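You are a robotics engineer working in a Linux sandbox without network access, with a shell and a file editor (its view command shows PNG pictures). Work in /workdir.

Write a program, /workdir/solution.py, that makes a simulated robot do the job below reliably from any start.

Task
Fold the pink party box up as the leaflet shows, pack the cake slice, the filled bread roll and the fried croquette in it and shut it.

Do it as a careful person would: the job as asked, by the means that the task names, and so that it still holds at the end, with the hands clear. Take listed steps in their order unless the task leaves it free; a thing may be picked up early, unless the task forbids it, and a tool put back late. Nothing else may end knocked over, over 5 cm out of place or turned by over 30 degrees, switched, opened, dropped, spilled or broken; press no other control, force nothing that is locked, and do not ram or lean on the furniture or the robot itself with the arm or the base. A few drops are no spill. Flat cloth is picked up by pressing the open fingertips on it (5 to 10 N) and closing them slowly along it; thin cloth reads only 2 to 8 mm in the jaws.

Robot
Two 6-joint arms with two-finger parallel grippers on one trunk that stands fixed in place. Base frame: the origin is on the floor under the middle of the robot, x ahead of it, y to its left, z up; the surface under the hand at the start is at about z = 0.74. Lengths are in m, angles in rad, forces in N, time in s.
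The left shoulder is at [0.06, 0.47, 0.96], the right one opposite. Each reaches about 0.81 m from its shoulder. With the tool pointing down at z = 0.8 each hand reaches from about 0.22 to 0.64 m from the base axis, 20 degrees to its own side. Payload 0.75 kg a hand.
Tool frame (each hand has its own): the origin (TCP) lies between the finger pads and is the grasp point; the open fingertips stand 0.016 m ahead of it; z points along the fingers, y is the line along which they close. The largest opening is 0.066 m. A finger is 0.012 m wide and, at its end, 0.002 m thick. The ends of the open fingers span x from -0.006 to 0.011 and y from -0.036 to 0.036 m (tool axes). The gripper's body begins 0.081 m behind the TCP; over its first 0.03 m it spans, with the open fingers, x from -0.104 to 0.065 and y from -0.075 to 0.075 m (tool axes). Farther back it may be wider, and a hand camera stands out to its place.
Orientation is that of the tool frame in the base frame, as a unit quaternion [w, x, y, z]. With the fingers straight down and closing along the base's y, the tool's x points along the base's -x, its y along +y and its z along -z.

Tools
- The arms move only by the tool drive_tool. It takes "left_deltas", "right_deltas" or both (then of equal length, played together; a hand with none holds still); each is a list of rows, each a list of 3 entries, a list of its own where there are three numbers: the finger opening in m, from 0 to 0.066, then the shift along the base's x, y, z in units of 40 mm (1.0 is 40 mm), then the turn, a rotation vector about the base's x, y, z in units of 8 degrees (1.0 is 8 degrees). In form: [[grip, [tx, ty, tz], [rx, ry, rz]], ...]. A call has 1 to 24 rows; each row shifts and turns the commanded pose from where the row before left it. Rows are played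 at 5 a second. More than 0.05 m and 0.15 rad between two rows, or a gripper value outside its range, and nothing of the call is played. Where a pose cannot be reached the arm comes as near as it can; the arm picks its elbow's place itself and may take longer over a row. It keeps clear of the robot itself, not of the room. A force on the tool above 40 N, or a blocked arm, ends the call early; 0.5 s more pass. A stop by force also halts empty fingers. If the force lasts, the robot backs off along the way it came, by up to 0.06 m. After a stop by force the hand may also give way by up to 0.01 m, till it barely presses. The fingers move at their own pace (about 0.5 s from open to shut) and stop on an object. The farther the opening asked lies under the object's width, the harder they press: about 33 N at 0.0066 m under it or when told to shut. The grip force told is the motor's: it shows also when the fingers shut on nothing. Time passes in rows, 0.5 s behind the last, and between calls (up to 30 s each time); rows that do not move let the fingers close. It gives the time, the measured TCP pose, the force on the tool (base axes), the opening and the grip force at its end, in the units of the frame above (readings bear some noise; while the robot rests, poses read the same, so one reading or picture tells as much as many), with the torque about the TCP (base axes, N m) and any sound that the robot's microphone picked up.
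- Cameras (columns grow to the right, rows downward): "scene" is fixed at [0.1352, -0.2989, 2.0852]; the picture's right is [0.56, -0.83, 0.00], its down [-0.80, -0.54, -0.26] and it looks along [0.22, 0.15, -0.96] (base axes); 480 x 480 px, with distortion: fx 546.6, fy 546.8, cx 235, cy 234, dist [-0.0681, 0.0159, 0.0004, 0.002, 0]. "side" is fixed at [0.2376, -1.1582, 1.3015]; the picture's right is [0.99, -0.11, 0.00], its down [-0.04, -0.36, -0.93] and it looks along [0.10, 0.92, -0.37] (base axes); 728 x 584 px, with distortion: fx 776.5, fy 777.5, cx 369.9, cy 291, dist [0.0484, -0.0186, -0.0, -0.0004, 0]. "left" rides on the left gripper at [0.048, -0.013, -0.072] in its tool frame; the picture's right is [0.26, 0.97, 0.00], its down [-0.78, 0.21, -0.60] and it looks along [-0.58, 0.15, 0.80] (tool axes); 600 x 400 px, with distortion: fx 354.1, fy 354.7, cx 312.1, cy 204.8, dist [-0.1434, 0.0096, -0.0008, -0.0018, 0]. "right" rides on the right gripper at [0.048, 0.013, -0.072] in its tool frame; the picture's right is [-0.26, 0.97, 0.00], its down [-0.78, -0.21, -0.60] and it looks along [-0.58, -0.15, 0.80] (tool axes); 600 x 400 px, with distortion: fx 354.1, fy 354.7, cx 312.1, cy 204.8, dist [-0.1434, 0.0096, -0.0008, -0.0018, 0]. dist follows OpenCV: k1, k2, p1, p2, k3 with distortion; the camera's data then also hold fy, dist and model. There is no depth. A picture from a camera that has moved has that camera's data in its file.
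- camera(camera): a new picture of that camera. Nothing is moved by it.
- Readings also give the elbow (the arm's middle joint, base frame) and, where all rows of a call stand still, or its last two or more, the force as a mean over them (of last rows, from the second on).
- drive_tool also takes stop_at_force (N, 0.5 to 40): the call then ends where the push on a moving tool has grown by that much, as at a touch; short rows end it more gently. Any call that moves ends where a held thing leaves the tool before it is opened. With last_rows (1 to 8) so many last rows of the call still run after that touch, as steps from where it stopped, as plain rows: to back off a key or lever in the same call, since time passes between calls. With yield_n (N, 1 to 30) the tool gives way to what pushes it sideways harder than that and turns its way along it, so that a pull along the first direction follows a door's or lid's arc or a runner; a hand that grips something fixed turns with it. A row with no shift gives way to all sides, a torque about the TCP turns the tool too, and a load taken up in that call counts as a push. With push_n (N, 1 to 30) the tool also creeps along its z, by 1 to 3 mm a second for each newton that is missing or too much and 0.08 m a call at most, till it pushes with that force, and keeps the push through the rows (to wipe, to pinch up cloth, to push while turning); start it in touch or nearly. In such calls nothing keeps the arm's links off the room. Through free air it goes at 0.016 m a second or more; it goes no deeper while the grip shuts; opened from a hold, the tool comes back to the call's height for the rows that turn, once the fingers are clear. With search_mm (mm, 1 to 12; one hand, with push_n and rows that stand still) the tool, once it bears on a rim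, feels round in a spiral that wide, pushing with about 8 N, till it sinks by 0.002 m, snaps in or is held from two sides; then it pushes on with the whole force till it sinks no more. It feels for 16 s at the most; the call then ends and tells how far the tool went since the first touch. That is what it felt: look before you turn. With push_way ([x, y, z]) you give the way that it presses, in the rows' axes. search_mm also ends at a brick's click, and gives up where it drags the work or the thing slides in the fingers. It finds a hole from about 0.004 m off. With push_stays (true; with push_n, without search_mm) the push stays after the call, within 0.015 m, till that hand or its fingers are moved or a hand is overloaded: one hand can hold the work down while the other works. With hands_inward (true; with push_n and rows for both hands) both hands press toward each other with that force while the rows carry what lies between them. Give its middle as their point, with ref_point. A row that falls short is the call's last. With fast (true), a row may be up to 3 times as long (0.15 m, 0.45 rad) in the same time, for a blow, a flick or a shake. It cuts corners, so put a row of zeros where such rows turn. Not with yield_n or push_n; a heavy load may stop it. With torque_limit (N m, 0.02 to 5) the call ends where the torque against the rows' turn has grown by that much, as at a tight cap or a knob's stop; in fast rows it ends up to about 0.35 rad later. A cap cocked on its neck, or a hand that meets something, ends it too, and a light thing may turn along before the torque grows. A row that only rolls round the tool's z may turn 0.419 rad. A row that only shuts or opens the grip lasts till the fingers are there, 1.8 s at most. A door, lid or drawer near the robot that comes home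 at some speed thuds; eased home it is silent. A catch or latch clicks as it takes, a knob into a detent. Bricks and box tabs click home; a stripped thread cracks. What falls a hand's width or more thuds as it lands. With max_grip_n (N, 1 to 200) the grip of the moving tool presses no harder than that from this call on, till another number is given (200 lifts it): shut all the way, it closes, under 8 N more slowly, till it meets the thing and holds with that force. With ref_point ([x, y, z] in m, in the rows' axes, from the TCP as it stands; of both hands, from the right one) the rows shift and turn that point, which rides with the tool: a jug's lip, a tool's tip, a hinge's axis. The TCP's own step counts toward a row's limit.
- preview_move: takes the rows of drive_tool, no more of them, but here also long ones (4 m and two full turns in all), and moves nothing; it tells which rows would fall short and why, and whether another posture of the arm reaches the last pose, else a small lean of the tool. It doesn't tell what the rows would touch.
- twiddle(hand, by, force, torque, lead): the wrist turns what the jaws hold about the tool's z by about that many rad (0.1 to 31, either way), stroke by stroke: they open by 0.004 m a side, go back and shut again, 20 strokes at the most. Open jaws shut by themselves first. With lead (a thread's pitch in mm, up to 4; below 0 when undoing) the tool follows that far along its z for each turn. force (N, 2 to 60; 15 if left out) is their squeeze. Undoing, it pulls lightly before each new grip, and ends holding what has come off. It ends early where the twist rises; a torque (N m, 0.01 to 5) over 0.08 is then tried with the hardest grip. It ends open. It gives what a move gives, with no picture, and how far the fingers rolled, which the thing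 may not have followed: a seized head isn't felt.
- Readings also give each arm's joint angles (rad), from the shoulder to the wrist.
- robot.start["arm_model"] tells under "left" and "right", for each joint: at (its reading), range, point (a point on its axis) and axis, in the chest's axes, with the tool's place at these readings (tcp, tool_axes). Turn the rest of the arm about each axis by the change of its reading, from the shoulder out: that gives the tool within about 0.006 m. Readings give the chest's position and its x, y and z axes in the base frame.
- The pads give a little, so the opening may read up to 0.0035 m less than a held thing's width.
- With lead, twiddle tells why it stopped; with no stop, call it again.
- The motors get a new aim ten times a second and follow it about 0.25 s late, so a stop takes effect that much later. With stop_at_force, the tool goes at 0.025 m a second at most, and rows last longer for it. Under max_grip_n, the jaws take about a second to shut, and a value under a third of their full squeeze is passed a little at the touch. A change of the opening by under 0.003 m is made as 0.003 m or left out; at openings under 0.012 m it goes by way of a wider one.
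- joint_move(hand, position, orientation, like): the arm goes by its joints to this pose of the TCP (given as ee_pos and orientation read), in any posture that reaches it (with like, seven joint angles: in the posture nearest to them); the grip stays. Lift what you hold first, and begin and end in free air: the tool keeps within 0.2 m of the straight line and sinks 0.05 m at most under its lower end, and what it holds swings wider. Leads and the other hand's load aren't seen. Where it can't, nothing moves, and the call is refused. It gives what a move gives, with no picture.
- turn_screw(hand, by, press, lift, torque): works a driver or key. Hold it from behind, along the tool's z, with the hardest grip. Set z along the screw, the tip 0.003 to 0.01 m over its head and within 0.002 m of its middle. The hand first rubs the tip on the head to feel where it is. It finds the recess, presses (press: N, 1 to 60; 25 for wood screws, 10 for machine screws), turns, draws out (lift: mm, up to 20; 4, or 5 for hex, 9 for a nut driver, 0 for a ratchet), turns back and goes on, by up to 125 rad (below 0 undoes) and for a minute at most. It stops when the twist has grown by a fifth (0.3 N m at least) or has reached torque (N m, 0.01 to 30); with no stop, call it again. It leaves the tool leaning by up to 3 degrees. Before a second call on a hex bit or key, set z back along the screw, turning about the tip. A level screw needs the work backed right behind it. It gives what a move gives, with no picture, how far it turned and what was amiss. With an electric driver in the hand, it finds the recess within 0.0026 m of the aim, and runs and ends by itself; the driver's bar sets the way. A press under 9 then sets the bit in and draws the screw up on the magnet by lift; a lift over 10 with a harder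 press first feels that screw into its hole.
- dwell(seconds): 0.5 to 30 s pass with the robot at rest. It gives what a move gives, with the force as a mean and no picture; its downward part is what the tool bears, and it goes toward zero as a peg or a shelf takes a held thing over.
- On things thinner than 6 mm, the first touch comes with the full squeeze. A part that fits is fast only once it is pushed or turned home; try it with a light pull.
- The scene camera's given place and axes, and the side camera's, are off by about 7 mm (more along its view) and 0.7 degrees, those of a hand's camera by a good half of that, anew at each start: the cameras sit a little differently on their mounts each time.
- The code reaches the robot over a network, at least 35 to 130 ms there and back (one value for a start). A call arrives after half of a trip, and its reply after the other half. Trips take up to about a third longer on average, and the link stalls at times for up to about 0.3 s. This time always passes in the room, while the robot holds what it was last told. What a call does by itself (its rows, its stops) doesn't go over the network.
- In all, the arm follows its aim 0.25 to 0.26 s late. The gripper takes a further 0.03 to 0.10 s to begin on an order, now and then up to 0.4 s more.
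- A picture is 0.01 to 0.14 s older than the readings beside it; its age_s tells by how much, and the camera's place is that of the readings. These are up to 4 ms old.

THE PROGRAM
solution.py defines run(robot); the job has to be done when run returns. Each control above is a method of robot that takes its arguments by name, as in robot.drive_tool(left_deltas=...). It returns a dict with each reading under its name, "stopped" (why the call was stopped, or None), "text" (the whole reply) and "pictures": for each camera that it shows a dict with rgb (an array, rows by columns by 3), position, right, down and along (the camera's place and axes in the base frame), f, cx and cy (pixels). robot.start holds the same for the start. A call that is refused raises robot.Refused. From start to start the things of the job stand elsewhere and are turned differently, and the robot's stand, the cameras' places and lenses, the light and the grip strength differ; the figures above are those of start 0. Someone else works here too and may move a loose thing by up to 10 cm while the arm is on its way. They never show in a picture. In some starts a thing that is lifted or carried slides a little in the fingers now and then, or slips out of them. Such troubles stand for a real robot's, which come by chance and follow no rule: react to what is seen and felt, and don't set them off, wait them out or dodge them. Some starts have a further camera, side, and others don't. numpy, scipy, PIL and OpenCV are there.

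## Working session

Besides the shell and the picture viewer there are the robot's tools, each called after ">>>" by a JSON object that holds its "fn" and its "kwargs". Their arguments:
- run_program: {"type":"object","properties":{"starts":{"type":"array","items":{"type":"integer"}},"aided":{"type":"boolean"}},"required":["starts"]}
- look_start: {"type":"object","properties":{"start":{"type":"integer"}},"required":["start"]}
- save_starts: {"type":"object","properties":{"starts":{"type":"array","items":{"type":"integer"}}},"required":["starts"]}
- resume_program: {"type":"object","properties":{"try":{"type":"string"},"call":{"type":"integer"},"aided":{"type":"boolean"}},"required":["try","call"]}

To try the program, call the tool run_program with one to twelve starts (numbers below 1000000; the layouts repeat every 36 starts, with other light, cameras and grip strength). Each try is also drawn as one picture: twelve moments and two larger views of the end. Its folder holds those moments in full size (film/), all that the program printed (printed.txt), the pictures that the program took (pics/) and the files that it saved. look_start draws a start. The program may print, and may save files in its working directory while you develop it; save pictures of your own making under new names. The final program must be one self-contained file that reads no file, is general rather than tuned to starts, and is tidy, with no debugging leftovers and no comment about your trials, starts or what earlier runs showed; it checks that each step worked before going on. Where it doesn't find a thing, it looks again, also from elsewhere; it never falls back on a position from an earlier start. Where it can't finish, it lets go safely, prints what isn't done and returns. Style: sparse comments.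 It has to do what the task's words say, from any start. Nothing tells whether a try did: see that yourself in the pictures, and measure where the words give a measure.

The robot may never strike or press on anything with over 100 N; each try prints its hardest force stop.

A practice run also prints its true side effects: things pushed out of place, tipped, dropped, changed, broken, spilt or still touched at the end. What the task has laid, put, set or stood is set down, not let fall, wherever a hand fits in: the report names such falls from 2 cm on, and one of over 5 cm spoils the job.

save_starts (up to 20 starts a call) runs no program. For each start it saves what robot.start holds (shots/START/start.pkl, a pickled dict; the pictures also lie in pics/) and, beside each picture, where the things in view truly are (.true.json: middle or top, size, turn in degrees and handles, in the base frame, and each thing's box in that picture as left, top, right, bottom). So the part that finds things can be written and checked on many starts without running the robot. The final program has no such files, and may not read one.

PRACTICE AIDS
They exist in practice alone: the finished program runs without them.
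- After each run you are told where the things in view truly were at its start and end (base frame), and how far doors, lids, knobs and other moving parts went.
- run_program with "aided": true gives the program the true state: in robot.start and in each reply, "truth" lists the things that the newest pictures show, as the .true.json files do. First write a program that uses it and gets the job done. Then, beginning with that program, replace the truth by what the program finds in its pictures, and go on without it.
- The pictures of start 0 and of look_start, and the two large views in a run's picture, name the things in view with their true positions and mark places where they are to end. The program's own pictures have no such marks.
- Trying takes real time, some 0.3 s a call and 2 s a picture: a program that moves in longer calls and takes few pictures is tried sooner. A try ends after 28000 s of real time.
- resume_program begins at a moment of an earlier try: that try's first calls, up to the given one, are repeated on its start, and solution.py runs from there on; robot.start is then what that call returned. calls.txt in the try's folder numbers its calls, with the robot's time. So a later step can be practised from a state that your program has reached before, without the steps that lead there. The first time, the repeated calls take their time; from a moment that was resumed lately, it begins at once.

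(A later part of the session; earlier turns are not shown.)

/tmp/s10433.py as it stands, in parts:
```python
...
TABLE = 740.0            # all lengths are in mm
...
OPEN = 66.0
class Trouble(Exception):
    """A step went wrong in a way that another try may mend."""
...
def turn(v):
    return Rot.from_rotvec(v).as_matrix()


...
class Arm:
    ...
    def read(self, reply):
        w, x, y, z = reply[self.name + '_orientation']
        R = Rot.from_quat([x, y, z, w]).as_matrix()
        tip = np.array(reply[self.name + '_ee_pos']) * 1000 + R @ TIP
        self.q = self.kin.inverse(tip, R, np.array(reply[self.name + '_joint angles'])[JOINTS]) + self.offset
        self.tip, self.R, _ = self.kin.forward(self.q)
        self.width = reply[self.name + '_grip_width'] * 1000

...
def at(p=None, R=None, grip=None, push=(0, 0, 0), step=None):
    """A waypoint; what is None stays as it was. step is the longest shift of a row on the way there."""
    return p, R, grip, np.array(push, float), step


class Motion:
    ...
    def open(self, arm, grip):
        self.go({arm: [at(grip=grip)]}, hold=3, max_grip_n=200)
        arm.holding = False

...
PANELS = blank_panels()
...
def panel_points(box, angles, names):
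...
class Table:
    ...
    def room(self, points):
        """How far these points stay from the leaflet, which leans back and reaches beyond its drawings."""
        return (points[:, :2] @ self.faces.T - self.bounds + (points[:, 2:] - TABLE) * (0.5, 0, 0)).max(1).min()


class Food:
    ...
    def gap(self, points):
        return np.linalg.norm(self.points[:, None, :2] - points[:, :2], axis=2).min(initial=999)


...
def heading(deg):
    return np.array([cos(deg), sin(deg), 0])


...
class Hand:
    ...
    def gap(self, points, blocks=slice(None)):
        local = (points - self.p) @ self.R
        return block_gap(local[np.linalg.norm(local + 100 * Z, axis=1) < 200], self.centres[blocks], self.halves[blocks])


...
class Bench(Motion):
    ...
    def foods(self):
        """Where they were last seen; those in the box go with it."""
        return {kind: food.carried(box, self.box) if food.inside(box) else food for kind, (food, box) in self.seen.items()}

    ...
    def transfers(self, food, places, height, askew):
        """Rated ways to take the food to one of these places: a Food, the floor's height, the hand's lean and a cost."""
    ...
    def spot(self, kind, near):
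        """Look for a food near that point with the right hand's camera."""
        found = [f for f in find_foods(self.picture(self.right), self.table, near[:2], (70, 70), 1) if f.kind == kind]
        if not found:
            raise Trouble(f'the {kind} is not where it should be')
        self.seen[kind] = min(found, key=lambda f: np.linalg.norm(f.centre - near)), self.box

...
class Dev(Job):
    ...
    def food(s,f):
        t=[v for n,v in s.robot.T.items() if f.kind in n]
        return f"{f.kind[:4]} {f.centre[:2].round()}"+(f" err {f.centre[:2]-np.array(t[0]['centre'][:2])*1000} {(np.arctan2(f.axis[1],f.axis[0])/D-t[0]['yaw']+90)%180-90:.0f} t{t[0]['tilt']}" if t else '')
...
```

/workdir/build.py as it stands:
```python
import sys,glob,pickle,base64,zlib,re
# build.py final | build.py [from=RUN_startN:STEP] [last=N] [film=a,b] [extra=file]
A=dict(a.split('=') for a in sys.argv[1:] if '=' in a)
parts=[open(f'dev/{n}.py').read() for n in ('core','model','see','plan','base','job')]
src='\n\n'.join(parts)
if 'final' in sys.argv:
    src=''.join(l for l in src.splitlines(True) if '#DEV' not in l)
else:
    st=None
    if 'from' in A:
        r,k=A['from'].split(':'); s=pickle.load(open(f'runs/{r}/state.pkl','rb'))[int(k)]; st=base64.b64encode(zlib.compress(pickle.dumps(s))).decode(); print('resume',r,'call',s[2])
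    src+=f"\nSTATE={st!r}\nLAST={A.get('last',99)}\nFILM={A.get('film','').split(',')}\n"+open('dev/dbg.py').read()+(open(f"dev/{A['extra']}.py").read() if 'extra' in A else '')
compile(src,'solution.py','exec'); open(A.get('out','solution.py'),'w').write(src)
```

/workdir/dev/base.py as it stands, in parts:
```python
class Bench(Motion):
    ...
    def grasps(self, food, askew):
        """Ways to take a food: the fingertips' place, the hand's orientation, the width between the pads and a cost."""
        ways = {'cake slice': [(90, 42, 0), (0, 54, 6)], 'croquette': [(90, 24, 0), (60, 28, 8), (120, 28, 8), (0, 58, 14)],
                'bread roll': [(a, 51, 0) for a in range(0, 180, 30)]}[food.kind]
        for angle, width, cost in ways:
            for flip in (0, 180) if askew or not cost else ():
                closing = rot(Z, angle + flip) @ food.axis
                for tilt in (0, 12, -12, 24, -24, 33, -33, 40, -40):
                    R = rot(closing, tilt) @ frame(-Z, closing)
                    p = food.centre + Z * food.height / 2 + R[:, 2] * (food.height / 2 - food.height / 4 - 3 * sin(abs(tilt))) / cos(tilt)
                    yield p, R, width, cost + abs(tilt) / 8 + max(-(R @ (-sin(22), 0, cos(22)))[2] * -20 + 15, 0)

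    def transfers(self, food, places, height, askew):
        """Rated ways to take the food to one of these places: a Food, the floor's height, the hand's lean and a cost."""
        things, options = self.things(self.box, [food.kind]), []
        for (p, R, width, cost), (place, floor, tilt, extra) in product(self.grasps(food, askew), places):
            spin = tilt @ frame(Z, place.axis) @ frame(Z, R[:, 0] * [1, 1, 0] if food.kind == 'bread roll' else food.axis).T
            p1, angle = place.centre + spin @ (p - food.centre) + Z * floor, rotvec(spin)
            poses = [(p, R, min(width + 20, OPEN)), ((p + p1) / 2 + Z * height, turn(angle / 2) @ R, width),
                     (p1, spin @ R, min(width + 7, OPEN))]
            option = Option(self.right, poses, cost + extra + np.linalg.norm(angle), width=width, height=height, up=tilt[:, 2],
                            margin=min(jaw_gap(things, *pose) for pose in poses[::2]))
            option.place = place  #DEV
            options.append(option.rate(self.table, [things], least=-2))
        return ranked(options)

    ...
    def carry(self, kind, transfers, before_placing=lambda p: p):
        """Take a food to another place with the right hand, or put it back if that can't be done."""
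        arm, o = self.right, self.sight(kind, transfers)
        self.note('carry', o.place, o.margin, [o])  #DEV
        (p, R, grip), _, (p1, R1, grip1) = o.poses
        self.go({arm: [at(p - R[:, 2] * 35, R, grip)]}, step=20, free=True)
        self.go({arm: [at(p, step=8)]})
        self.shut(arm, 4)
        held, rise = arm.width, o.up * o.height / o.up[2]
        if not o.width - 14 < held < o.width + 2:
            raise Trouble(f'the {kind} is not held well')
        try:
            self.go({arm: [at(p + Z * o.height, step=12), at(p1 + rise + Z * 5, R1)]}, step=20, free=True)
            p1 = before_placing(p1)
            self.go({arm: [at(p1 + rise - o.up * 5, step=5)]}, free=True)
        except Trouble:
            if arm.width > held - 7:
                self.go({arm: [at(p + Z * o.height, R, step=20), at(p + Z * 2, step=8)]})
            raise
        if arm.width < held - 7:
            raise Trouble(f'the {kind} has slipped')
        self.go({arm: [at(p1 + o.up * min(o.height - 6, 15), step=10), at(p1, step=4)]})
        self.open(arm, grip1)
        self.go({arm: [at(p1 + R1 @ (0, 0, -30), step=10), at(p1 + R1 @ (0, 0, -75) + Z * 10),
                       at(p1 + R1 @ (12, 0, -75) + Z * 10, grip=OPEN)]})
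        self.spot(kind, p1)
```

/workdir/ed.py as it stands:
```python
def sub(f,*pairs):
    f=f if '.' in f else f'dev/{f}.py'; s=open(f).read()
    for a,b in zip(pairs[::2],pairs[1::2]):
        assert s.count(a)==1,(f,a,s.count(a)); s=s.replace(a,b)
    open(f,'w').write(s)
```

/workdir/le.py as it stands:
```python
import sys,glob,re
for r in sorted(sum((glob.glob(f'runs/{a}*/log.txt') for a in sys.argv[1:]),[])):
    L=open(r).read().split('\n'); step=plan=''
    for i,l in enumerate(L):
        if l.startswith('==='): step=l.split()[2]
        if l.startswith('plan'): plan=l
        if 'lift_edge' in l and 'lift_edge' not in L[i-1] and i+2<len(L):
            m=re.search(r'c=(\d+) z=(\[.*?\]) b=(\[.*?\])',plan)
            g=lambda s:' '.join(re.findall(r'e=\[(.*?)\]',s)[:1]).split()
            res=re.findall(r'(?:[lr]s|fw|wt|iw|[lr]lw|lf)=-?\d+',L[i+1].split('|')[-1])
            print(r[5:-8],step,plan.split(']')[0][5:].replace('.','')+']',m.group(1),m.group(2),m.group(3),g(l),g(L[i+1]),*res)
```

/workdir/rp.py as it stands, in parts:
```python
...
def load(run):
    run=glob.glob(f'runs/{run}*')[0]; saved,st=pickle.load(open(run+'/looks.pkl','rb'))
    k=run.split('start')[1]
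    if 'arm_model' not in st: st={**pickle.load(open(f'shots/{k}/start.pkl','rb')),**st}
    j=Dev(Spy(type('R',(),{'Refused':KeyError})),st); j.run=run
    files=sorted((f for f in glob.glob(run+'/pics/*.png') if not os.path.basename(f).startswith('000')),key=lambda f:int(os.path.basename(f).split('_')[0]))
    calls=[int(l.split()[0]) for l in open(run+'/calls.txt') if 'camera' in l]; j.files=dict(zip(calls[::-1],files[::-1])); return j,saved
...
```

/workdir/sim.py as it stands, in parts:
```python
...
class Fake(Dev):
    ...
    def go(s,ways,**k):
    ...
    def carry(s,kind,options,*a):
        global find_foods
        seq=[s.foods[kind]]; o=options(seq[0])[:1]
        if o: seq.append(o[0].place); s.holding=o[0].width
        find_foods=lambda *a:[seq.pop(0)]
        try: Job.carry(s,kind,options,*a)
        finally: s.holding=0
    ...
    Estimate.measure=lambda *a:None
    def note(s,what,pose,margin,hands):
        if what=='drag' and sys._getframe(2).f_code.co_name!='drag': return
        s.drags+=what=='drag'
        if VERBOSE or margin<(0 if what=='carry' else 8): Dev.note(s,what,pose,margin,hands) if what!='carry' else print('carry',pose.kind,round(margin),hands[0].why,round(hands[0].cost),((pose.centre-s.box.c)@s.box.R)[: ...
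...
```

View /workdir/v/a.png

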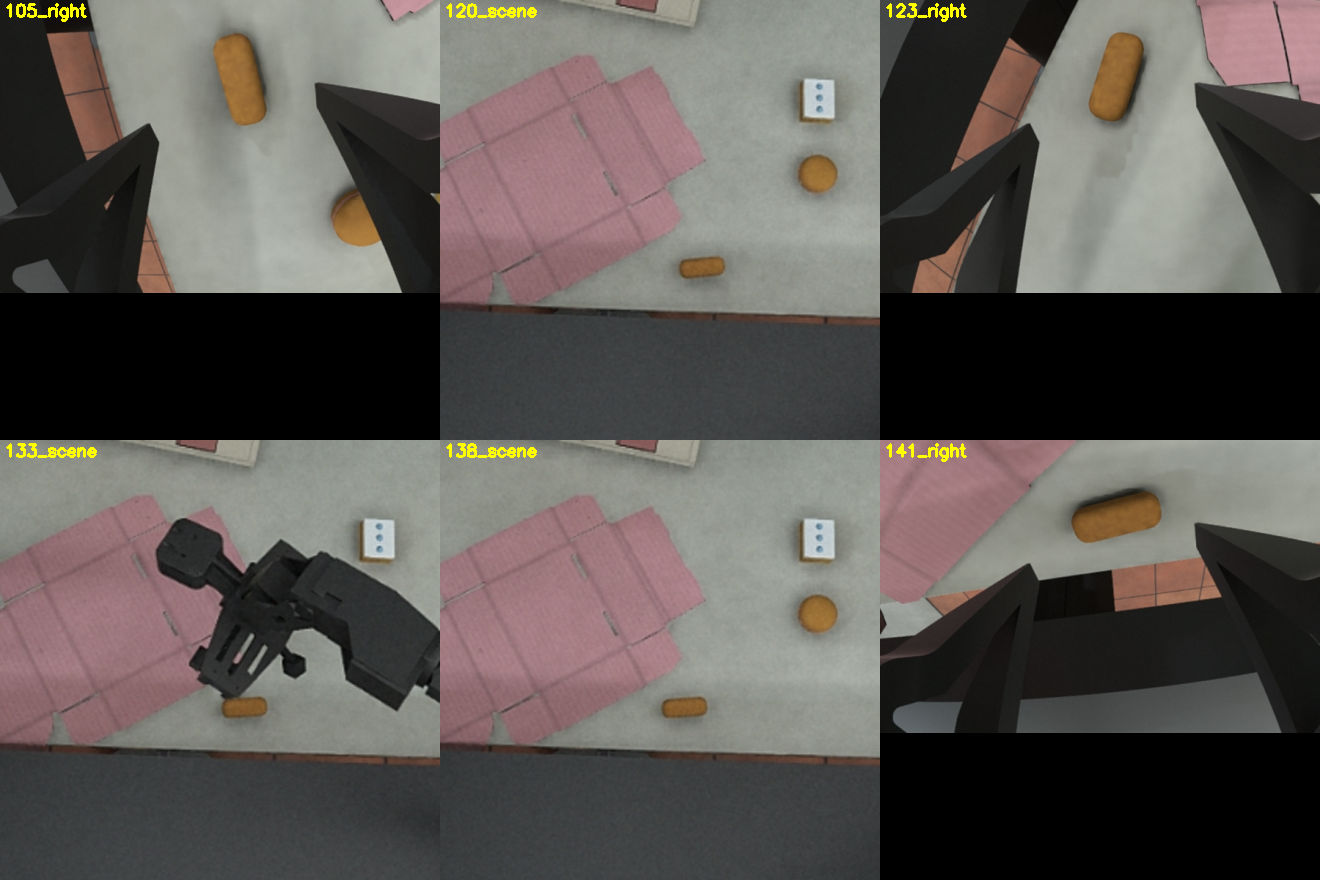

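```bash
cd /workdir; python3 - <<'E'
from ed import sub
sub('base','''        """Ways to take a food: the fingertips' place, the hand's orientation, the width between the pads and a cost."""
        ways = {'cake slice': [(90, 42, 0), (0, 54, 6)], 'croquette': [(90, 24, 0), (60, 28, 8), (120, 28, 8), (0, 58, 14)],
''','''        """Ways to take a food: the fingertips' place, the hand's orientation, the width between the pads and a cost."""
        ways = {'cake slice': [(90, 42, 0), (0, 54, 6)], 'croquette': [(90, 24, 0), (60, 30, 8), (120, 30, 8), (0, 58, 14)],
''','''            poses = [(p, R, min(width + 20, OPEN)), ((p + p1) / 2 + Z * height, turn(angle / 2) @ R, width),
                     (p1, spin @ R, min(width + 7, OPEN))]
''','''            span = max(np.ptp(food.points @ R[:, 1]), width)
            poses = [(p, R, min(span + 22, OPEN)), ((p + p1) / 2 + Z * height, turn(angle / 2) @ R, width),
                     (p1, spin @ R, min(span + 7, OPEN))]
''','''        self.go({arm: [at(p - R[:, 2] * 35, R, grip)]}, step=20, free=True)
        self.go({arm: [at(p, step=8)]})
''','''        self.go({arm: [at(p - R[:, 2] * 33, R)]}, step=20, free=True)
        centre = self.foods[kind].centre
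        self.spot(kind, p)
        if np.linalg.norm(self.foods[kind].centre - centre) > 6 + self.attempt:
            raise Trouble(f'the {kind} has moved')
        self.go({arm: [at(p - R[:, 2] * 25, grip=grip), at(p, step=8)]})
''')
sub('dbg','''    def note(s,what,pose,margin,hands):''','''    def spot(s,kind,near):
        old=s.foods[kind]; super().spot(kind,near)
        if sys._getframe(1).f_code.co_name=='carry' and s.right.tip[2]<TABLE+55: print('close',s.food(s.foods[kind]),'shift',(s.foods[kind].centre-old.centre)[:2],'z',s.right.R[:2,2].round(1))
    def note(s,what,pose,margin,hands):''')
sub('sim.py','seq=[s.foods[kind]]; o=options(seq[0])[:1]','seq=[s.foods[kind]]*2; o=options(seq[0])[:1]')
E
python3 le.py 075 | awk '$2==8' | cut -c1-130; python3 build.py last=2
```

```text
075_start10 8 [420  21   3] 1 [0.2 0.2] [-0.9  0.3] ['1', '3', '2'] ['-11', '20', '5']
075_start10 8 [420  22   4] 9 [0.3 0.2] [-0.9  0.4] ['3', '1', '2'] ['-19', '31', '10'] wt=8 iw=4
075_start11 8 [398  23   3] 9 [0.3 0.2] [-0.9  0.4] ['3', '0', '3'] ['-2', '8', '9'] fw=10 wt=31 iw=17
075_start12 8 [422  20   3] 1 [0.2 0.2] [-0.9  0.3] ['1', '2', '1'] ['0', '9', '6'] fw=11 wt=29 iw=17 ls=91
075_start14 8 [420  22   2] 1 [0.2 0.2] [-0.9  0.3] ['2', '2', '1'] ['-14', '24', '6']
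075_start14 8 [425  23   3] 9 [0.3 0.2] [-0.9  0.4] ['1', '1', '2'] ['-11', '25', '11'] wt=10 iw=4
075_start15 8 [420  22   3] 1 [0.2 0.2] [-0.9  0.3] ['4', '1', '4'] ['-15', '24', '8']
075_start15 8 [427  23   3] 9 [0.3 0.2] [-0.9  0.4] ['5', '2', '4'] ['-3', '19', '12'] fw=7 wt=41 iw=21
075_start16 8 [398  19   2] 9 [0.3 0.2] [-0.9  0.4] ['1', '1', '1'] ['-1', '7', '6'] fw=11 wt=28 iw=16
075_start8 8 [421  20   2] 1 [0.2 0.2] [-0.9  0.3] ['3', '2', '3'] ['-14', '24', '8']
075_start8 8 [427  23   3] 9 [0.3 0.2] [-0.9  0.4] ['3', '2', '4'] ['-4', '19', '12'] fw=9 wt=40 iw=21
075_start9 8 [419  22   2] 1 [0.2 0.2] [-0.9  0.3] ['3', '1', '4'] ['4', '4', '9'] fw=5 wt=30 iw=18
```

>>> {"fn": "run_program", "kwargs": {"starts": [11,17,18,19], "aided": true}}

```text
start 11: the program ran to its end; ended at 231 s after 93 calls; force stops 0; side effects: none; picture: runs/076_start11/film.png
truly, at the start (base frame, m): pink party box middle [0.364, 0.063, 0.741], turned 30.0 degrees; cake slice middle [0.473, -0.237, 0.754], turned -56.0 degrees; pink party box inside top [0.363, 0.065, 0.743], turned 30.0 degrees; filled bread roll middle [0.383, -0.184, 0.754], turned -20.0 degrees; fried croquette middle [0.287, -0.167, 0.75], turned 98.0 degrees; pink party box left side middle [0.268, 0.008, 0.741], turned to -0.0 degrees (shut 90.0, open 0.0); pink party box left back ear middle [0.222, 0.089, 0.741], turned to 0.0 degrees (shut 90.0, open 0.0); pink party box back wall middle [0.316, 0.146, 0.741], turned to -0.0 degrees (shut 90.0, open 0.0); pink party box left front ear middle [0.314, -0.072, 0.741], turned to -0.0 degrees (shut 90.0, open 0.0); pink party box left lid wing middle [0.184, 0.178, 0.741], turned to 0.0 degrees (shut 90.0, open 0.0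); pink party box inner wall middle [0.443, -0.076, 0.741], turned to -0.0 degrees (shut 90.0, open 0.0); pink party box front wall middle [0.411, -0.02, 0.741], turned to -0.0 degrees (shut 90.0, open 0.0); pink party box lid middle [0.271, 0.225, 0.741], turned to -0.0 degrees (shut 90.0, open 0.0); pink party box wall top middle [0.427, -0.048, 0.741], turned to -0.0 degrees (shut 90.0, open 0.0); pink party box right side middle [0.46, 0.118, 0.741], turned to -0.0 degrees (shut 90.0, open 0.0); pink party box right back ear middle [0.414, 0.198, 0.741], turned to 0.0 degrees (shut 90.0, open 0.0)
truly, at the end (base frame, m): pink party box middle [0.364, 0.063, 0.741], turned 30.0 degrees; cake slice middle [0.478, -0.287, 0.754], turned -1.0 degrees; pink party box inside top [0.363, 0.065, 0.743], turned 30.0 degrees; filled bread roll middle [0.376, -0.285, 0.754], turned -19.0 degrees; fried croquette middle [0.28, -0.284, 0.75], turned 180.0 degrees; pink party box left front ear middle [0.314, -0.072, 0.741], turned to -0.0 degrees (shut 90.0, open 0.0); pink party box lid middle [0.271, 0.225, 0.741], turned to -0.0 degrees (shut 90.0, open 0.0); pink party box lid flap middle [0.229, 0.299, 0.741], turned to -0.0 degrees (shut 90.0, open 0.0); pink party box right lid wing middle [0.355, 0.276, 0.741], turned to 0.0 degrees (shut 90.0, open 0.0); pink party box inner wall middle [0.443, -0.076, 0.741], turned to -0.0 degrees (shut 90.0, open 0.0); pink party box back wall middle [0.316, 0.146, 0.741], turned to -0.0 degrees (shut 90.0, open 0.0); pink party box left lid wing middle [0.184, 0.178, 0.741], turned to 0.0 degrees (shut 90.0, open 0.0); pink party box wall top middle [0.427, -0.048, 0.741], turned to -0.0 degrees (shut 90.0, open 0.0); pink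 party box right back ear middle [0.414, 0.198, 0.741], turned to 0.0 degrees (shut 90.0, open 0.0); pink party box front wall middle [0.411, -0.02, 0.741], turned to -0.0 degrees (shut 90.0, open 0.0); pink party box left side middle [0.268, 0.008, 0.741], turned to -0.0 degrees (shut 90.0, open 0.0)
truly, parts that move: pink party box left side turns from 90 (shut) to 0 (open) degrees: -0 at the start, -0 to -0 on the way, -0 at the end; pink party box left back ear turns from 90 (shut) to 0 (open) degrees: 0 at the start, 0 to 0 on the way, 0 at the end; pink party box back wall turns from 90 (shut) to 0 (open) degrees: -0 at the start, -0 to -0 on the way, -0 at the end; pink party box left front ear turns from 90 (shut) to 0 (open) degrees: -0 at the start, -0 to -0 on the way, -0 at the end; pink party box left lid wing turns from 90 (shut) to 0 (open) degrees: 0 at the start, 0 to 0 on the way, 0 at the end; pink party box inner wall turns from 90 (shut) to 0 (open) degrees: -0 at the start, -0 to -0 on the way, -0 at the end; pink party box front wall turns from 90 (shut) to 0 (open) degrees: -0 at the start, -0 to -0 on the way, -0 at the end; pink party box lid turns from 90 (shut) to 0 (open) degrees: -0 at the start, -0 to -0 on the way, -0 at the end
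1 DONE at call 93 cpu 14

start 17: the program ran to its end; ended at 193 s after 76 calls; force stops 0; side effects: none; picture: runs/076_start17/film.png
truly, at the start (base frame, m): pink party box middle [0.44, 0.062, 0.741], turned -28.0 degrees; cake slice middle [0.513, -0.279, 0.754], turned -64.0 degrees; pink party box inside top [0.441, 0.064, 0.743], turned -28.0 degrees; filled bread roll middle [0.299, -0.198, 0.754], turned -165.0 degrees; fried croquette middle [0.492, -0.164, 0.75], turned 139.0 degrees; pink party box left front ear middle [0.299, 0.031, 0.741], turned to -0.0 degrees (shut 90.0, open 0.0); pink party box left side middle [0.342, 0.113, 0.741], turned to -0.0 degrees (shut 90.0, open 0.0); pink party box front wall middle [0.395, -0.023, 0.741], turned to -0.0 degrees (shut 90.0, open 0.0); pink party box wall top middle [0.38, -0.052, 0.741], turned to -0.0 degrees (shut 90.0, open 0.0); pink party box inner wall middle [0.366, -0.08, 0.741], turned to -0.0 degrees (shut 90.0, open 0.0); pink party box left back ear middle [0.385, 0.195, 0.741], turned to 0.0 degrees (shut 90.0, open 0.0); pink party box back wall middle [0.484, 0.147, 0.741], turned to -0.0 degrees (shut 90.0, open 0.0); pink party box right front ear middle [0.495, -0.071, 0.741], turned to -0.0 degrees (shut 90.0, open 0.0); pink party box right side middle [0.538, 0.011, 0.741], turned to -0.0 degrees (shut 90.0, open 0.0); pink party box left lid wing middle [0.44, 0.275, 0.741], turned to 0.0 degrees (shut 90.0, open 0.0); pink party box right back ear middle [0.581, 0.093, 0.741], turned to 0.0 degrees (shut 90.0, open 0.0)
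truly, at the end (base frame, m): pink party box middle [0.44, 0.062, 0.741], turned -28.0 degrees; cake slice middle [0.513, -0.279, 0.754], turned -64.0 degrees; pink party box inside top [0.441, 0.064, 0.743], turned -28.0 degrees; filled bread roll middle [0.295, -0.28, 0.754], turned -164.0 degrees; fried croquette middle [0.421, -0.28, 0.75], turned -178.0 degrees; pink party box inner wall middle [0.366, -0.08, 0.741], turned to -0.0 degrees (shut 90.0, open 0.0); pink party box right front ear middle [0.495, -0.071, 0.741], turned to -0.0 degrees (shut 90.0, open 0.0); pink party box wall top middle [0.38, -0.052, 0.741], turned to -0.0 degrees (shut 90.0, open 0.0); pink party box left lid wing middle [0.44, 0.275, 0.741], turned to 0.0 degrees (shut 90.0, open 0.0); pink party box front wall middle [0.395, -0.023, 0.741], turned to -0.0 degrees (shut 90.0, open 0.0); pink party box left back ear middle [0.385, 0.195, 0.741], turned to 0.0 degrees (shut 90.0, open 0.0); pink party box lid middle [0.526, 0.227, 0.741], turned to -0.0 degrees (shut 90.0, open 0.0); pink party box lid flap middle [0.566, 0.303, 0.741], turned to -0.0 degrees (shut 90.0, open 0.0); pink party box right side middle [0.538, 0.011, 0.741], turned to -0.0 degrees (shut 90.0, open 0.0); pink party box back wall middle [0.484, 0.147, 0.741], turned to -0.0 degrees (shut 90.0, open 0.0); pink party box left side middle [0.342, 0.113, 0.741], turned to -0.0 degrees (shut 90.0, open 0.0)
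truly, parts that move: pink party box left front ear turns from 90 (shut) to 0 (open) degrees: -0 at the start, -0 to -0 on the way, -0 at the end; pink party box left side turns from 90 (shut) to 0 (open) degrees: -0 at the start, -0 to -0 on the way, -0 at the end; pink party box front wall turns from 90 (shut) to 0 (open) degrees: -0 at the start, -0 to -0 on the way, -0 at the end; pink party box wall top turns from 90 (shut) to 0 (open) degrees: -0 at the start, -0 to -0 on the way, -0 at the end; pink party box inner wall turns from 90 (shut) to 0 (open) degrees: -0 at the start, -0 to -0 on the way, -0 at the end; pink party box left back ear turns from 90 (shut) to 0 (open) degrees: 0 at the start, 0 to 0 on the way, 0 at the end; pink party box back wall turns from 90 (shut) to 0 (open) degrees: -0 at the start, -0 to -0 on the way, -0 at the end; pink party box right front ear turns from 90 (shut) to 0 (open) degrees: -0 at the start, -0 to -0 on the way, -0 at the end
1 DONE at call 76 cpu 11

start 18: the program ran to its end; ended at 220 s after 91 calls; force stops 0; side effects: none; picture: runs/076_start18/film.png
truly, at the start (base frame, m): pink party box middle [0.422, 0.068, 0.741], turned -13.0 degrees; cake slice middle [0.298, -0.186, 0.754], turned -160.0 degrees; pink party box inside top [0.423, 0.07, 0.743], turned -13.0 degrees; filled bread roll middle [0.481, -0.311, 0.754], turned 73.0 degrees; fried croquette middle [0.6, -0.202, 0.75], turned 50.0 degrees; pink party box left side middle [0.314, 0.092, 0.741], turned to -0.0 degrees (shut 90.0, open 0.0); pink party box left front ear middle [0.294, 0.001, 0.741], turned to -0.0 degrees (shut 90.0, open 0.0); pink party box left back ear middle [0.335, 0.182, 0.741], turned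 to 0.0 degrees (shut 90.0, open 0.0); pink party box front wall middle [0.402, -0.026, 0.741], turned to -0.0 degrees (shut 90.0, open 0.0); pink party box back wall middle [0.443, 0.161, 0.741], turned to -0.0 degrees (shut 90.0, open 0.0); pink party box wall top middle [0.395, -0.057, 0.741], turned to -0.0 degrees (shut 90.0, open 0.0); pink party box left lid wing middle [0.367, 0.274, 0.741], turned to 0.0 degrees (shut 90.0, open 0.0); pink party box inner wall middle [0.388, -0.088, 0.741], turned to -0.0 degrees (shut 90.0, open 0.0); pink party box lid middle [0.463, 0.25, 0.741], turned to -0.0 degrees (shut 90.0, open 0.0); pink party box right side middle [0.53, 0.044, 0.741], turned to -0.0 degrees (shut 90.0, open 0.0); pink party box right front ear middle [0.51, -0.046, 0.741], turned to -0.0 degrees (shut 90.0, open 0.0)
truly, at the end (base frame, m): pink party box middle [0.422, 0.068, 0.741], turned -13.0 degrees; cake slice middle [0.301, -0.281, 0.754], turned -180.0 degrees; pink party box inside top [0.423, 0.07, 0.743], turned -13.0 degrees; filled bread roll middle [0.481, -0.311, 0.754], turned 73.0 degrees; fried croquette middle [0.563, -0.286, 0.75], turned 90.0 degrees; pink party box left lid wing middle [0.367, 0.274, 0.741], turned to 0.0 degrees (shut 90.0, open 0.0); pink party box lid flap middle [0.481, 0.333, 0.741], turned to -0.0 degrees (shut 90.0, open 0.0); pink party box lid middle [0.463, 0.25, 0.741], turned to -0.0 degrees (shut 90.0, open 0.0); pink party box right front ear middle [0.51, -0.046, 0.741], turned to -0.0 degrees (shut 90.0, open 0.0); pink party box left back ear middle [0.335, 0.182, 0.741], turned to 0.0 degrees (shut 90.0, open 0.0); pink party box inner wall middle [0.388, -0.088, 0.741], turned to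 -0.0 degrees (shut 90.0, open 0.0); pink party box wall top middle [0.395, -0.057, 0.741], turned to -0.0 degrees (shut 90.0, open 0.0); pink party box back wall middle [0.443, 0.161, 0.741], turned to -0.0 degrees (shut 90.0, open 0.0); pink party box front wall middle [0.402, -0.026, 0.741], turned to -0.0 degrees (shut 90.0, open 0.0); pink party box right lid wing middle [0.559, 0.232, 0.741], turned to 0.0 degrees (shut 90.0, open 0.0); pink party box left side middle [0.314, 0.092, 0.741], turned to -0.0 degrees (shut 90.0, open 0.0)
truly, parts that move: pink party box left side turns from 90 (shut) to 0 (open) degrees: -0 at the start, -0 to -0 on the way, -0 at the end; pink party box left front ear turns from 90 (shut) to 0 (open) degrees: -0 at the start, -0 to -0 on the way, -0 at the end; pink party box left back ear turns from 90 (shut) to 0 (open) degrees: 0 at the start, 0 to 0 on the way, 0 at the end; pink party box front wall turns from 90 (shut) to 0 (open) degrees: -0 at the start, -0 to -0 on the way, -0 at the end; pink party box back wall turns from 90 (shut) to 0 (open) degrees: -0 at the start, -0 to -0 on the way, -0 at the end; pink party box wall top turns from 90 (shut) to 0 (open) degrees: -0 at the start, -0 to -0 on the way, -0 at the end; pink party box left lid wing turns from 90 (shut) to 0 (open) degrees: 0 at the start, 0 to 0 on the way, 0 at the end; pink party box inner wall turns from 90 (shut) to 0 (open) degrees: -0 at the start, -0 to -0 on the way, -0 at the end
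1 trying again: the croquette has moved
1 DONE at call 91 cpu 9

start 19: the program ran to its end; ended at 162 s after 70 calls; force stops 0; side effects: none; picture: runs/076_start19/film.png
truly, at the start (base frame, m): pink party box middle [0.448, 0.253, 0.741], turned -1.0 degrees; cake slice middle [0.439, -0.148, 0.754], turned 102.0 degrees; pink party box inside top [0.448, 0.255, 0.743], turned -1.0 degrees; filled bread roll middle [0.281, 0.033, 0.754], turned 47.0 degrees; fried croquette middle [0.367, -0.063, 0.75], turned -156.0 degrees; pink party box left side middle [0.337, 0.254, 0.741], turned to -0.0 degrees (shut 90.0, open 0.0); pink party box left front ear middle [0.336, 0.161, 0.741], turned to -0.0 degrees (shut 90.0, open 0.0); pink party box inner wall middle [0.446, 0.093, 0.741], turned to -0.0 degrees (shut 90.0, open 0.0); pink party box left back ear middle [0.338, 0.346, 0.741], turned to 0.0 degrees (shut 90.0, open 0.0); pink party box front wall middle [0.447, 0.157, 0.741], turned to -0.0 degrees (shut 90.0, open 0.0); pink party box wall top middle [0.447, 0.125, 0.741], turned to -0.0 degrees (shut 90.0, open 0.0); pink party box back wall middle [0.449, 0.349, 0.741], turned to -0.0 degrees (shut 90.0, open 0.0); pink party box left lid wing middle [0.351, 0.443, 0.741], turned to 0.0 degrees (shut 90.0, open 0.0); pink party box right side middle [0.558, 0.252, 0.741], turned to -0.0 degrees (shut 90.0, open 0.0); pink party box right front ear middle [0.557, 0.159, 0.741], turned to -0.0 degrees (shut 90.0, open 0.0); pink party box lid middle [0.449, 0.439, 0.741], turned to -0.0 degrees (shut 90.0, open 0.0)
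truly, at the end (base frame, m): pink party box middle [0.448, 0.253, 0.741], turned -1.0 degrees; cake slice middle [0.435, -0.28, 0.754], turned 179.0 degrees; pink party box inside top [0.448, 0.255, 0.743], turned -1.0 degrees; filled bread roll middle [0.256, -0.34, 0.754], turned 74.0 degrees; fried croquette middle [0.331, -0.281, 0.75], turned 179.0 degrees; pink party box lid flap middle [0.45, 0.525, 0.741], turned to -0.0 degrees (shut 90.0, open 0.0); pink party box left lid wing middle [0.351, 0.443, 0.741], turned to 0.0 degrees (shut 90.0, open 0.0); pink party box lid middle [0.449, 0.439, 0.741], turned to -0.0 degrees (shut 90.0, open 0.0); pink party box left back ear middle [0.338, 0.346, 0.741], turned to 0.0 degrees (shut 90.0, open 0.0); pink party box back wall middle [0.449, 0.349, 0.741], turned to -0.0 degrees (shut 90.0, open 0.0); pink party box right lid wing middle [0.548, 0.441, 0.741], turned to 0.0 degrees (shut 90.0, open 0.0); pink party box right back ear middle [0.559, 0.345, 0.741], turned to 0.0 degrees (shut 90.0, open 0.0); pink party box left side middle [0.337, 0.254, 0.741], turned to -0.0 degrees (shut 90.0, open 0.0); pink party box right side middle [0.558, 0.252, 0.741], turned to -0.0 degrees (shut 90.0, open 0.0)
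truly, parts that move: pink party box left side turns from 90 (shut) to 0 (open) degrees: -0 at the start, -0 to -0 on the way, -0 at the end; pink party box left front ear turns from 90 (shut) to 0 (open) degrees: -0 at the start, -0 to -0 on the way, -0 at the end; pink party box inner wall turns from 90 (shut) to 0 (open) degrees: -0 at the start, -0 to -0 on the way, -0 at the end; pink party box left back ear turns from 90 (shut) to 0 (open) degrees: 0 at the start, 0 to 0 on the way, 0 at the end; pink party box front wall turns from 90 (shut) to 0 (open) degrees: -0 at the start, -0 to -0 on the way, -0 at the end; pink party box wall top turns from 90 (shut) to 0 (open) degrees: -0 at the start, -0 to -0 on the way, -0 at the end; pink party box back wall turns from 90 (shut) to 0 (open) degrees: -0 at the start, -0 to -0 on the way, -0 at the end; pink party box left lid wing turns from 90 (shut) to 0 (open) degrees: 0 at the start, 0 to 0 on the way, 0 at the end
1 DONE at call 70 cpu 9
```

```bash
cd /workdir; grep -h "^close\|^grasp\|trying\|^table" runs/076_start*/log.txt | cut -c1-170
```

```text
table 186.0 -544.0 foods cake [ 470. -231.] err [-2.9  6.2] 1 t0 croq [ 285. -162.] err [-2.3  5. ] -1 t0 brea [ 380. -178.] err [-2.6  5.7] 20 t0
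grasp cake [ 473. -231.] err [0.4 5.8] 1 t0
close cake [ 474. -232.] err [0.5 5.2] 1 t0 shift [ 0.2 -0.6] z [ 0. -0.]
grasp brea [ 384. -177.] err [1.4 6.5] 20 t0
close brea [ 384. -177.] err [1.4 6.6] 20 t0 shift [0.  0.1] z [-0. -0.]
grasp croq [ 287. -162.] err [0.4 4.6] 0 t0
close croq [ 288. -162.] err [0.8 5.2] 1 t0 shift [0.3 0.6] z [-0.   0.2]
table 238.0 -656.0 foods cake [ 512. -281.] err [-0.9 -2.2] -1 t0 brea [ 299. -201.] err [ 0.5 -2.7] -15 t0 croq [ 492. -168.] err [ 0.  -3.7] 0 t0
grasp brea [ 303. -198.] err [ 3.5 -0. ] -15 t0
close brea [ 303. -198.] err [ 3.6 -0.1] -15 t0 shift [ 0.1 -0.1] z [-0.  0.]
grasp croq [ 493. -165.] err [ 1.1 -1.1] 0 t0
close croq [ 493. -165.] err [ 0.9 -1. ] 0 t0 shift [-0.2  0.2] z [0. 0.]
table 182.0 -556.0 foods cake [ 293. -188.] err [-5.2 -1.6] 0 t0 brea [ 479. -312.] err [-2.  -1.2] -73 t0 croq [ 598. -202.] err [-2.   0.2] 2 t0
grasp croq [ 598. -199.] err [-1.8  2.9] 1 t0
close croq [ 647. -170.] err [-3.7  2.6] 3 t0 shift [49.2 28.8] z [0.1 0.2]
trying again: the croquette has moved
table 182.0 -556.0 foods cake [ 294. -188.] err [-4.5 -1.7] 1 t0 brea [ 479. -313.] err [-2.3 -1.6] -73 t0 croq [ 661. -166.] err [-2.3  0.2] 1 t0
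grasp cake [ 295. -186.] err [-2.7  0.2] 0 t0
close cake [ 295. -185.] err [-2.8  0.6] 0 t0 shift [-0.1  0.4] z [-0.  0.]
grasp croq [ 662. -164.] err [-0.8  2.3] 1 t0
close croq [ 662. -164.] err [-0.7  2.2] 0 t0 shift [ 0.1 -0.1] z [0.4 0.5]
table 186.0 -404.0 foods cake [ 440. -147.] err [0.9 1. ] 1 t0 brea [282.  33.] err [ 0.7 -0.2] -47 t0 croq [368. -63.] err [ 1.1 -0.4] -1 t0
grasp cake [ 442. -148.] err [2.9 0.3] 0 t0
close cake [ 442. -148.] err [2.8 0.4] 0 t0 shift [-0.1  0. ] z [0. 0.]
grasp croq [373. -62.] err [6.3 0.8] -1 t0
close croq [373. -62.] err [5.6 1. ] -1 t0 shift [-0.7  0.2] z [0. 0.]
grasp brea [285.  34.] err [4.2 0.7] -47 t0
close brea [284.  34.] err [3.2 1.3] -47 t0 shift [-1.   0.7] z [-0.2  0.1]
```

```bash
cd /workdir; python3 - <<'E'
from ed import sub
sub('base','> 6 + self.attempt:','> 3 + self.attempt:')
E
cat > reach.py <<'E'
import sys; sys.argv=['x']; exec(open('sim.py').read())
import collections
n=0; bad=[]
for k in range(36):
    j=Fake(k); blank=panel_points(j.box,j.angles,PANELS)
    for kind,f in list(j.foods.items()):
        for a in range(0,360,45):
            c=f.centre+heading(a)*85; g=Food(kind,c,f.axis)
            others=np.vstack([blank]+[o.points for o in j.foods.values() if o.kind!=kind])
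            if g.gap(others)<8 or c[0]<j.table.near+35 or c[1]<j.table.right+35 or j.table.room(c[None])<30: continue
            n+=1; d=np.linalg.norm((c-j.right.kin.shoulder)[:2])
            if d<660 and c[0]>290: continue
            j.seen[kind]=g,j.box
            places=[(Food(kind,np.array([480,-380,TABLE]),heading(b)),1,np.eye(3),0) for b in range(0,360,90)]
            if not j.transfers(g,places,42,True): bad.append((k,kind[:4],c[:2].round().tolist(),round(d)))
        j.seen[kind]=f,j.box
print(n,len(bad)); print(bad)
E
export OMP_NUM_THREADS=1; timeout 550 python3 reach.py
```

```text
568 23
[(1, 'cake', [609.0, -9.0], 717), (2, 'cake', [586.0, -18.0], 694), (2, 'cake', [561.0, 42.0], 717), (3, 'cake', [224.0, -135.0], 373), (4, 'brea', [588.0, 25.0], 724), (5, 'croq', [542.0, 76.0], 729), (6, 'cake', [690.0, -90.0], 736), (6, 'cake', [665.0, -30.0], 748), (6, 'cake', [605.0, -5.0], 716), (6, 'brea', [605.0, 44.0], 749), (6, 'brea', [580.0, 104.0], 775), (7, 'cake', [693.0, -82.0], 743), (7, 'cake', [608.0, 3.0], 724), (7, 'cake', [668.0, -142.0], 691), (9, 'croq', [698.0, -79.0], 748), (9, 'croq', [673.0, -19.0], 761), (9, 'croq', [613.0, 6.0], 729), (10, 'croq', [609.0, -12.0], 715), (12, 'cake', [218.0, -178.0], 332), (12, 'brea', [607.0, 4.0], 724), (22, 'croq', [598.0, 64.0], 758), (23, 'cake', [566.0, 3.0], 693), (25, 'cake', [537.0, 40.0], 698)]
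```

```bash
cd /workdir; python3 - <<'E'
from ed import sub
sub('base','for tilt in (0, 12, -12, 24, -24, 33, -33, 40, -40):','for tilt in (0, 12, -12, 24, -24, 33, -33, 40, -40, 47, -47):')
E
sed -i 's/bad.append((k,kind\[:4\],c\[:2\].round().tolist(),round(d)))/bad.append((k,kind[:4],*c[:2].astype(int).tolist(),round(d)))/' reach.py
export OMP_NUM_THREADS=1; timeout 550 python3 reach.py; python3 - <<'E'
import json,glob,numpy as np
r=[]
for k in range(36):
    for t in json.load(open(glob.glob(f'shots/{k}/pics/*scene.true.json')[0]))['things']:
        if 'box' not in t['name'] and any(w in t['name'] for w in('cake','roll','croq')): c=np.array(t['centre'][:2])*1000; r.append((round(np.linalg.norm(c-(60,-470))),round(np.linalg.norm(c)),k,t['name'][:6],*c.round().tolist()))
print(sorted(r)[-8:]); print(sorted(r,key=lambda x:x[1])[:4],sorted(r,key=lambda x:x[1])[-4:])
E
```

```text
568 19
[(2, 'cake', 561, 42, 717), (3, 'cake', 224, -135, 373), (5, 'croq', 542, 76, 729), (6, 'cake', 690, -90, 736), (6, 'cake', 665, -29, 748), (6, 'cake', 605, -5, 716), (6, 'brea', 605, 44, 749), (6, 'brea', 580, 104, 775), (7, 'cake', 693, -82, 743), (7, 'cake', 608, 3, 724), (7, 'cake', 668, -142, 691), (9, 'croq', 698, -79, 748), (9, 'croq', 673, -18, 761), (9, 'croq', 613, 6, 729), (12, 'cake', 218, -178, 332), (12, 'brea', 607, 4, 724), (22, 'croq', 598, 64, 758), (23, 'cake', 566, 3, 693), (25, 'cake', 537, 40, 698)]
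[(639, 550, 12, 'filled', 547.0, -56.0), (644, 482, 5, 'fried ', 482.0, 16.0), (656, 616, 25, 'fried ', 607.0, -107.0), (664, 612, 6, 'cake s', 605.0, -90.0), (671, 614, 7, 'cake s', 608.0, -82.0), (673, 538, 22, 'fried ', 538.0, 4.0), (677, 618, 9, 'fried ', 613.0, -79.0), (690, 522, 6, 'filled', 520.0, 44.0)]
[(549, 283, 19, 'filled', 281.0, 33.0), (514, 299, 33, 'cake s', 299.0, -15.0), (566, 302, 2, 'fried ', 299.0, 43.0), (542, 309, 22, 'cake s', 309.0, 11.0)] [(603, 633, 18, 'fried ', 600.0, -202.0), (545, 636, 14, 'fried ', 571.0, -281.0), (619, 642, 9, 'cake s', 613.0, -191.0), (579, 673, 0, 'fried ', 609.0, -286.0)]
```

```bash
cd /workdir; python3 - <<'E'
from ed import sub
sub('base','for tilt in (0, 12, -12, 24, -24, 33, -33, 40, -40, 47, -47):','for tilt in (0, 12, -12, 24, -24, 33, -33, 40, -40):')
E
grep -H "^trying" runs/0[67]*_start*/log.txt | sed 's/runs.//;s/.log.txt:trying again//' | cut -c1-90 | uniq -c | grep -v "reach\|no place" | tail -30; grep -l "slip\|slid\|left the tool\|leaves the tool" runs/*/log.txt runs/*/printed.txt 2>/dev/null | head; for f in runs/07[235]_start*/log.txt; do grep "^carried" $f | tail -3 | sed 's/.*in box axes//' | tr '\n' ' '; echo; done; python3 build.py
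```

```text
      1 065_start13: something is in the way of the fingers
      1 065_start13: stopped in row 15 (right hand): the force on the tool passed its limit at 40 
      1 065_start13: stopped in row 15 (right hand): the force on the tool passed its limit at 47 
      1 065_start13: stopped in row 15 (right hand): the force on the tool passed its limit at 40 
      1 065_start20: the croquette is not held well
      1 065_start20: stopped in row 15 (right hand): the force on the tool passed its limit at 40 
      1 065_start7: stopped in row 15 (right hand): the force on the tool passed its limit at 43 N
      1 070_start0: something is in the way of the fingers
      1 070_start0: the box is not found
      3 070_start0: the box has moved
      1 071_start13: stopped in row 2 (left hand): the force on the tool passed its limit at 40 N 
      5 071_start20: the box has moved
      1 071_start3: the box has moved
      1 071_start3: the croquette is not held well
      1 071_start3: the box has moved
      1 071_start34: the bread roll has slipped
      1 071_start34: the box has moved
      1 071_start34: the bread roll has slipped
      2 071_start34: no way is found to move the bread roll
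      1 071_start7: the croquette has moved
      2 071_start7: the box has moved
      1 072_start3: the croquette is not held well
      4 072_start3: something is in the way of the fingers
      1 072_start5: stopped in row 16 (right hand): the held thing left the tool; the commanded po
      4 072_start5: the box has moved
      1 072_start7: the croquette is not held well
      1 073_start9: stopped in row 9 (right hand): the force on the tool passed its limit at 42 N 
      1 073_start9: stopped in row 3 (left hand): the force on the tool passed its limit at 40 N (
      2 075_start11: the croquette is not held well
      1 076_start18: the croquette has moved
runs/071_start0/log.txt
runs/071_start13/log.txt
runs/071_start20/log.txt
runs/071_start3/log.txt
runs/071_start34/log.txt
runs/071_start7/log.txt
runs/072_start13/log.txt
runs/072_start3/log.txt
runs/072_start34/log.txt
runs/072_start5/log.txt
 [ 0.4 38.2]  [-42.2  -0.1]  [ 24.1 -14.4] 

 [ 3.1 35.9]  [-36.1  -2.1]  [ 24.2 -10.1] 
 [ 146.7 -383.1]  [ 248.7 -364.9] 
 [ -13.9 -533.3]  [  87.6 -536. ]  [ 166.5 -581.2] 
 [ 2.6 40.3]  [-39.1   0.5]  [ 23.1 -10.5] 
 [ 7.6 35.9]  [-36.1  -1.3]  [30.8 -5.6] 
 [ 7.1 34. ]  [-32.1   1. ]  [ 24.2 -11.3] 
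 [10.7 33.6]  [-39.   -3.1]  [ 28.8 -11.7] 
 [ 4.2 40. ]  [-35.2  -1.1]  [25.1 -5.8] 
 [ 3.4 41. ]  [-35.1   1.3]  [26.2 -6.9] 
 [ 4.3 35. ]  [-37.7  -2.4]  [31.  -9.7] 
 [ 8.4 37. ]  [-40.2  -1. ]  [29.1 -8. ] 
 [-131.6 -498.5]  [-320.1 -441.1]  [-226.7 -495.5] 
 [ 1.8 37.3]  [-38.3  -0.6]  [29.2 -5.4] 
 [ 5.  40.5]  [-37.4  -1.5]  [24.6 -6.2] 
 [ 3.1 38.5]  [-33.1   4.2]  [37.9 -0.1] 
 [ 7.1 40.3]  [-39.   -3.5]  [30.6 -7.2] 
 [ 2.1 40. ]  [-37.7  -1.5]  [28.5 -7. ] 
 [ 4.9 39.5]  [-34.6  -1.7]  [31.8 -7.1] 
 [ 3.8 40.1]  [-36.   -2.5]  [29.  -5.1] 
 [ 4.3 38. ]  [-37.1  -0.7]  [ 25.1 -11.2] 
```

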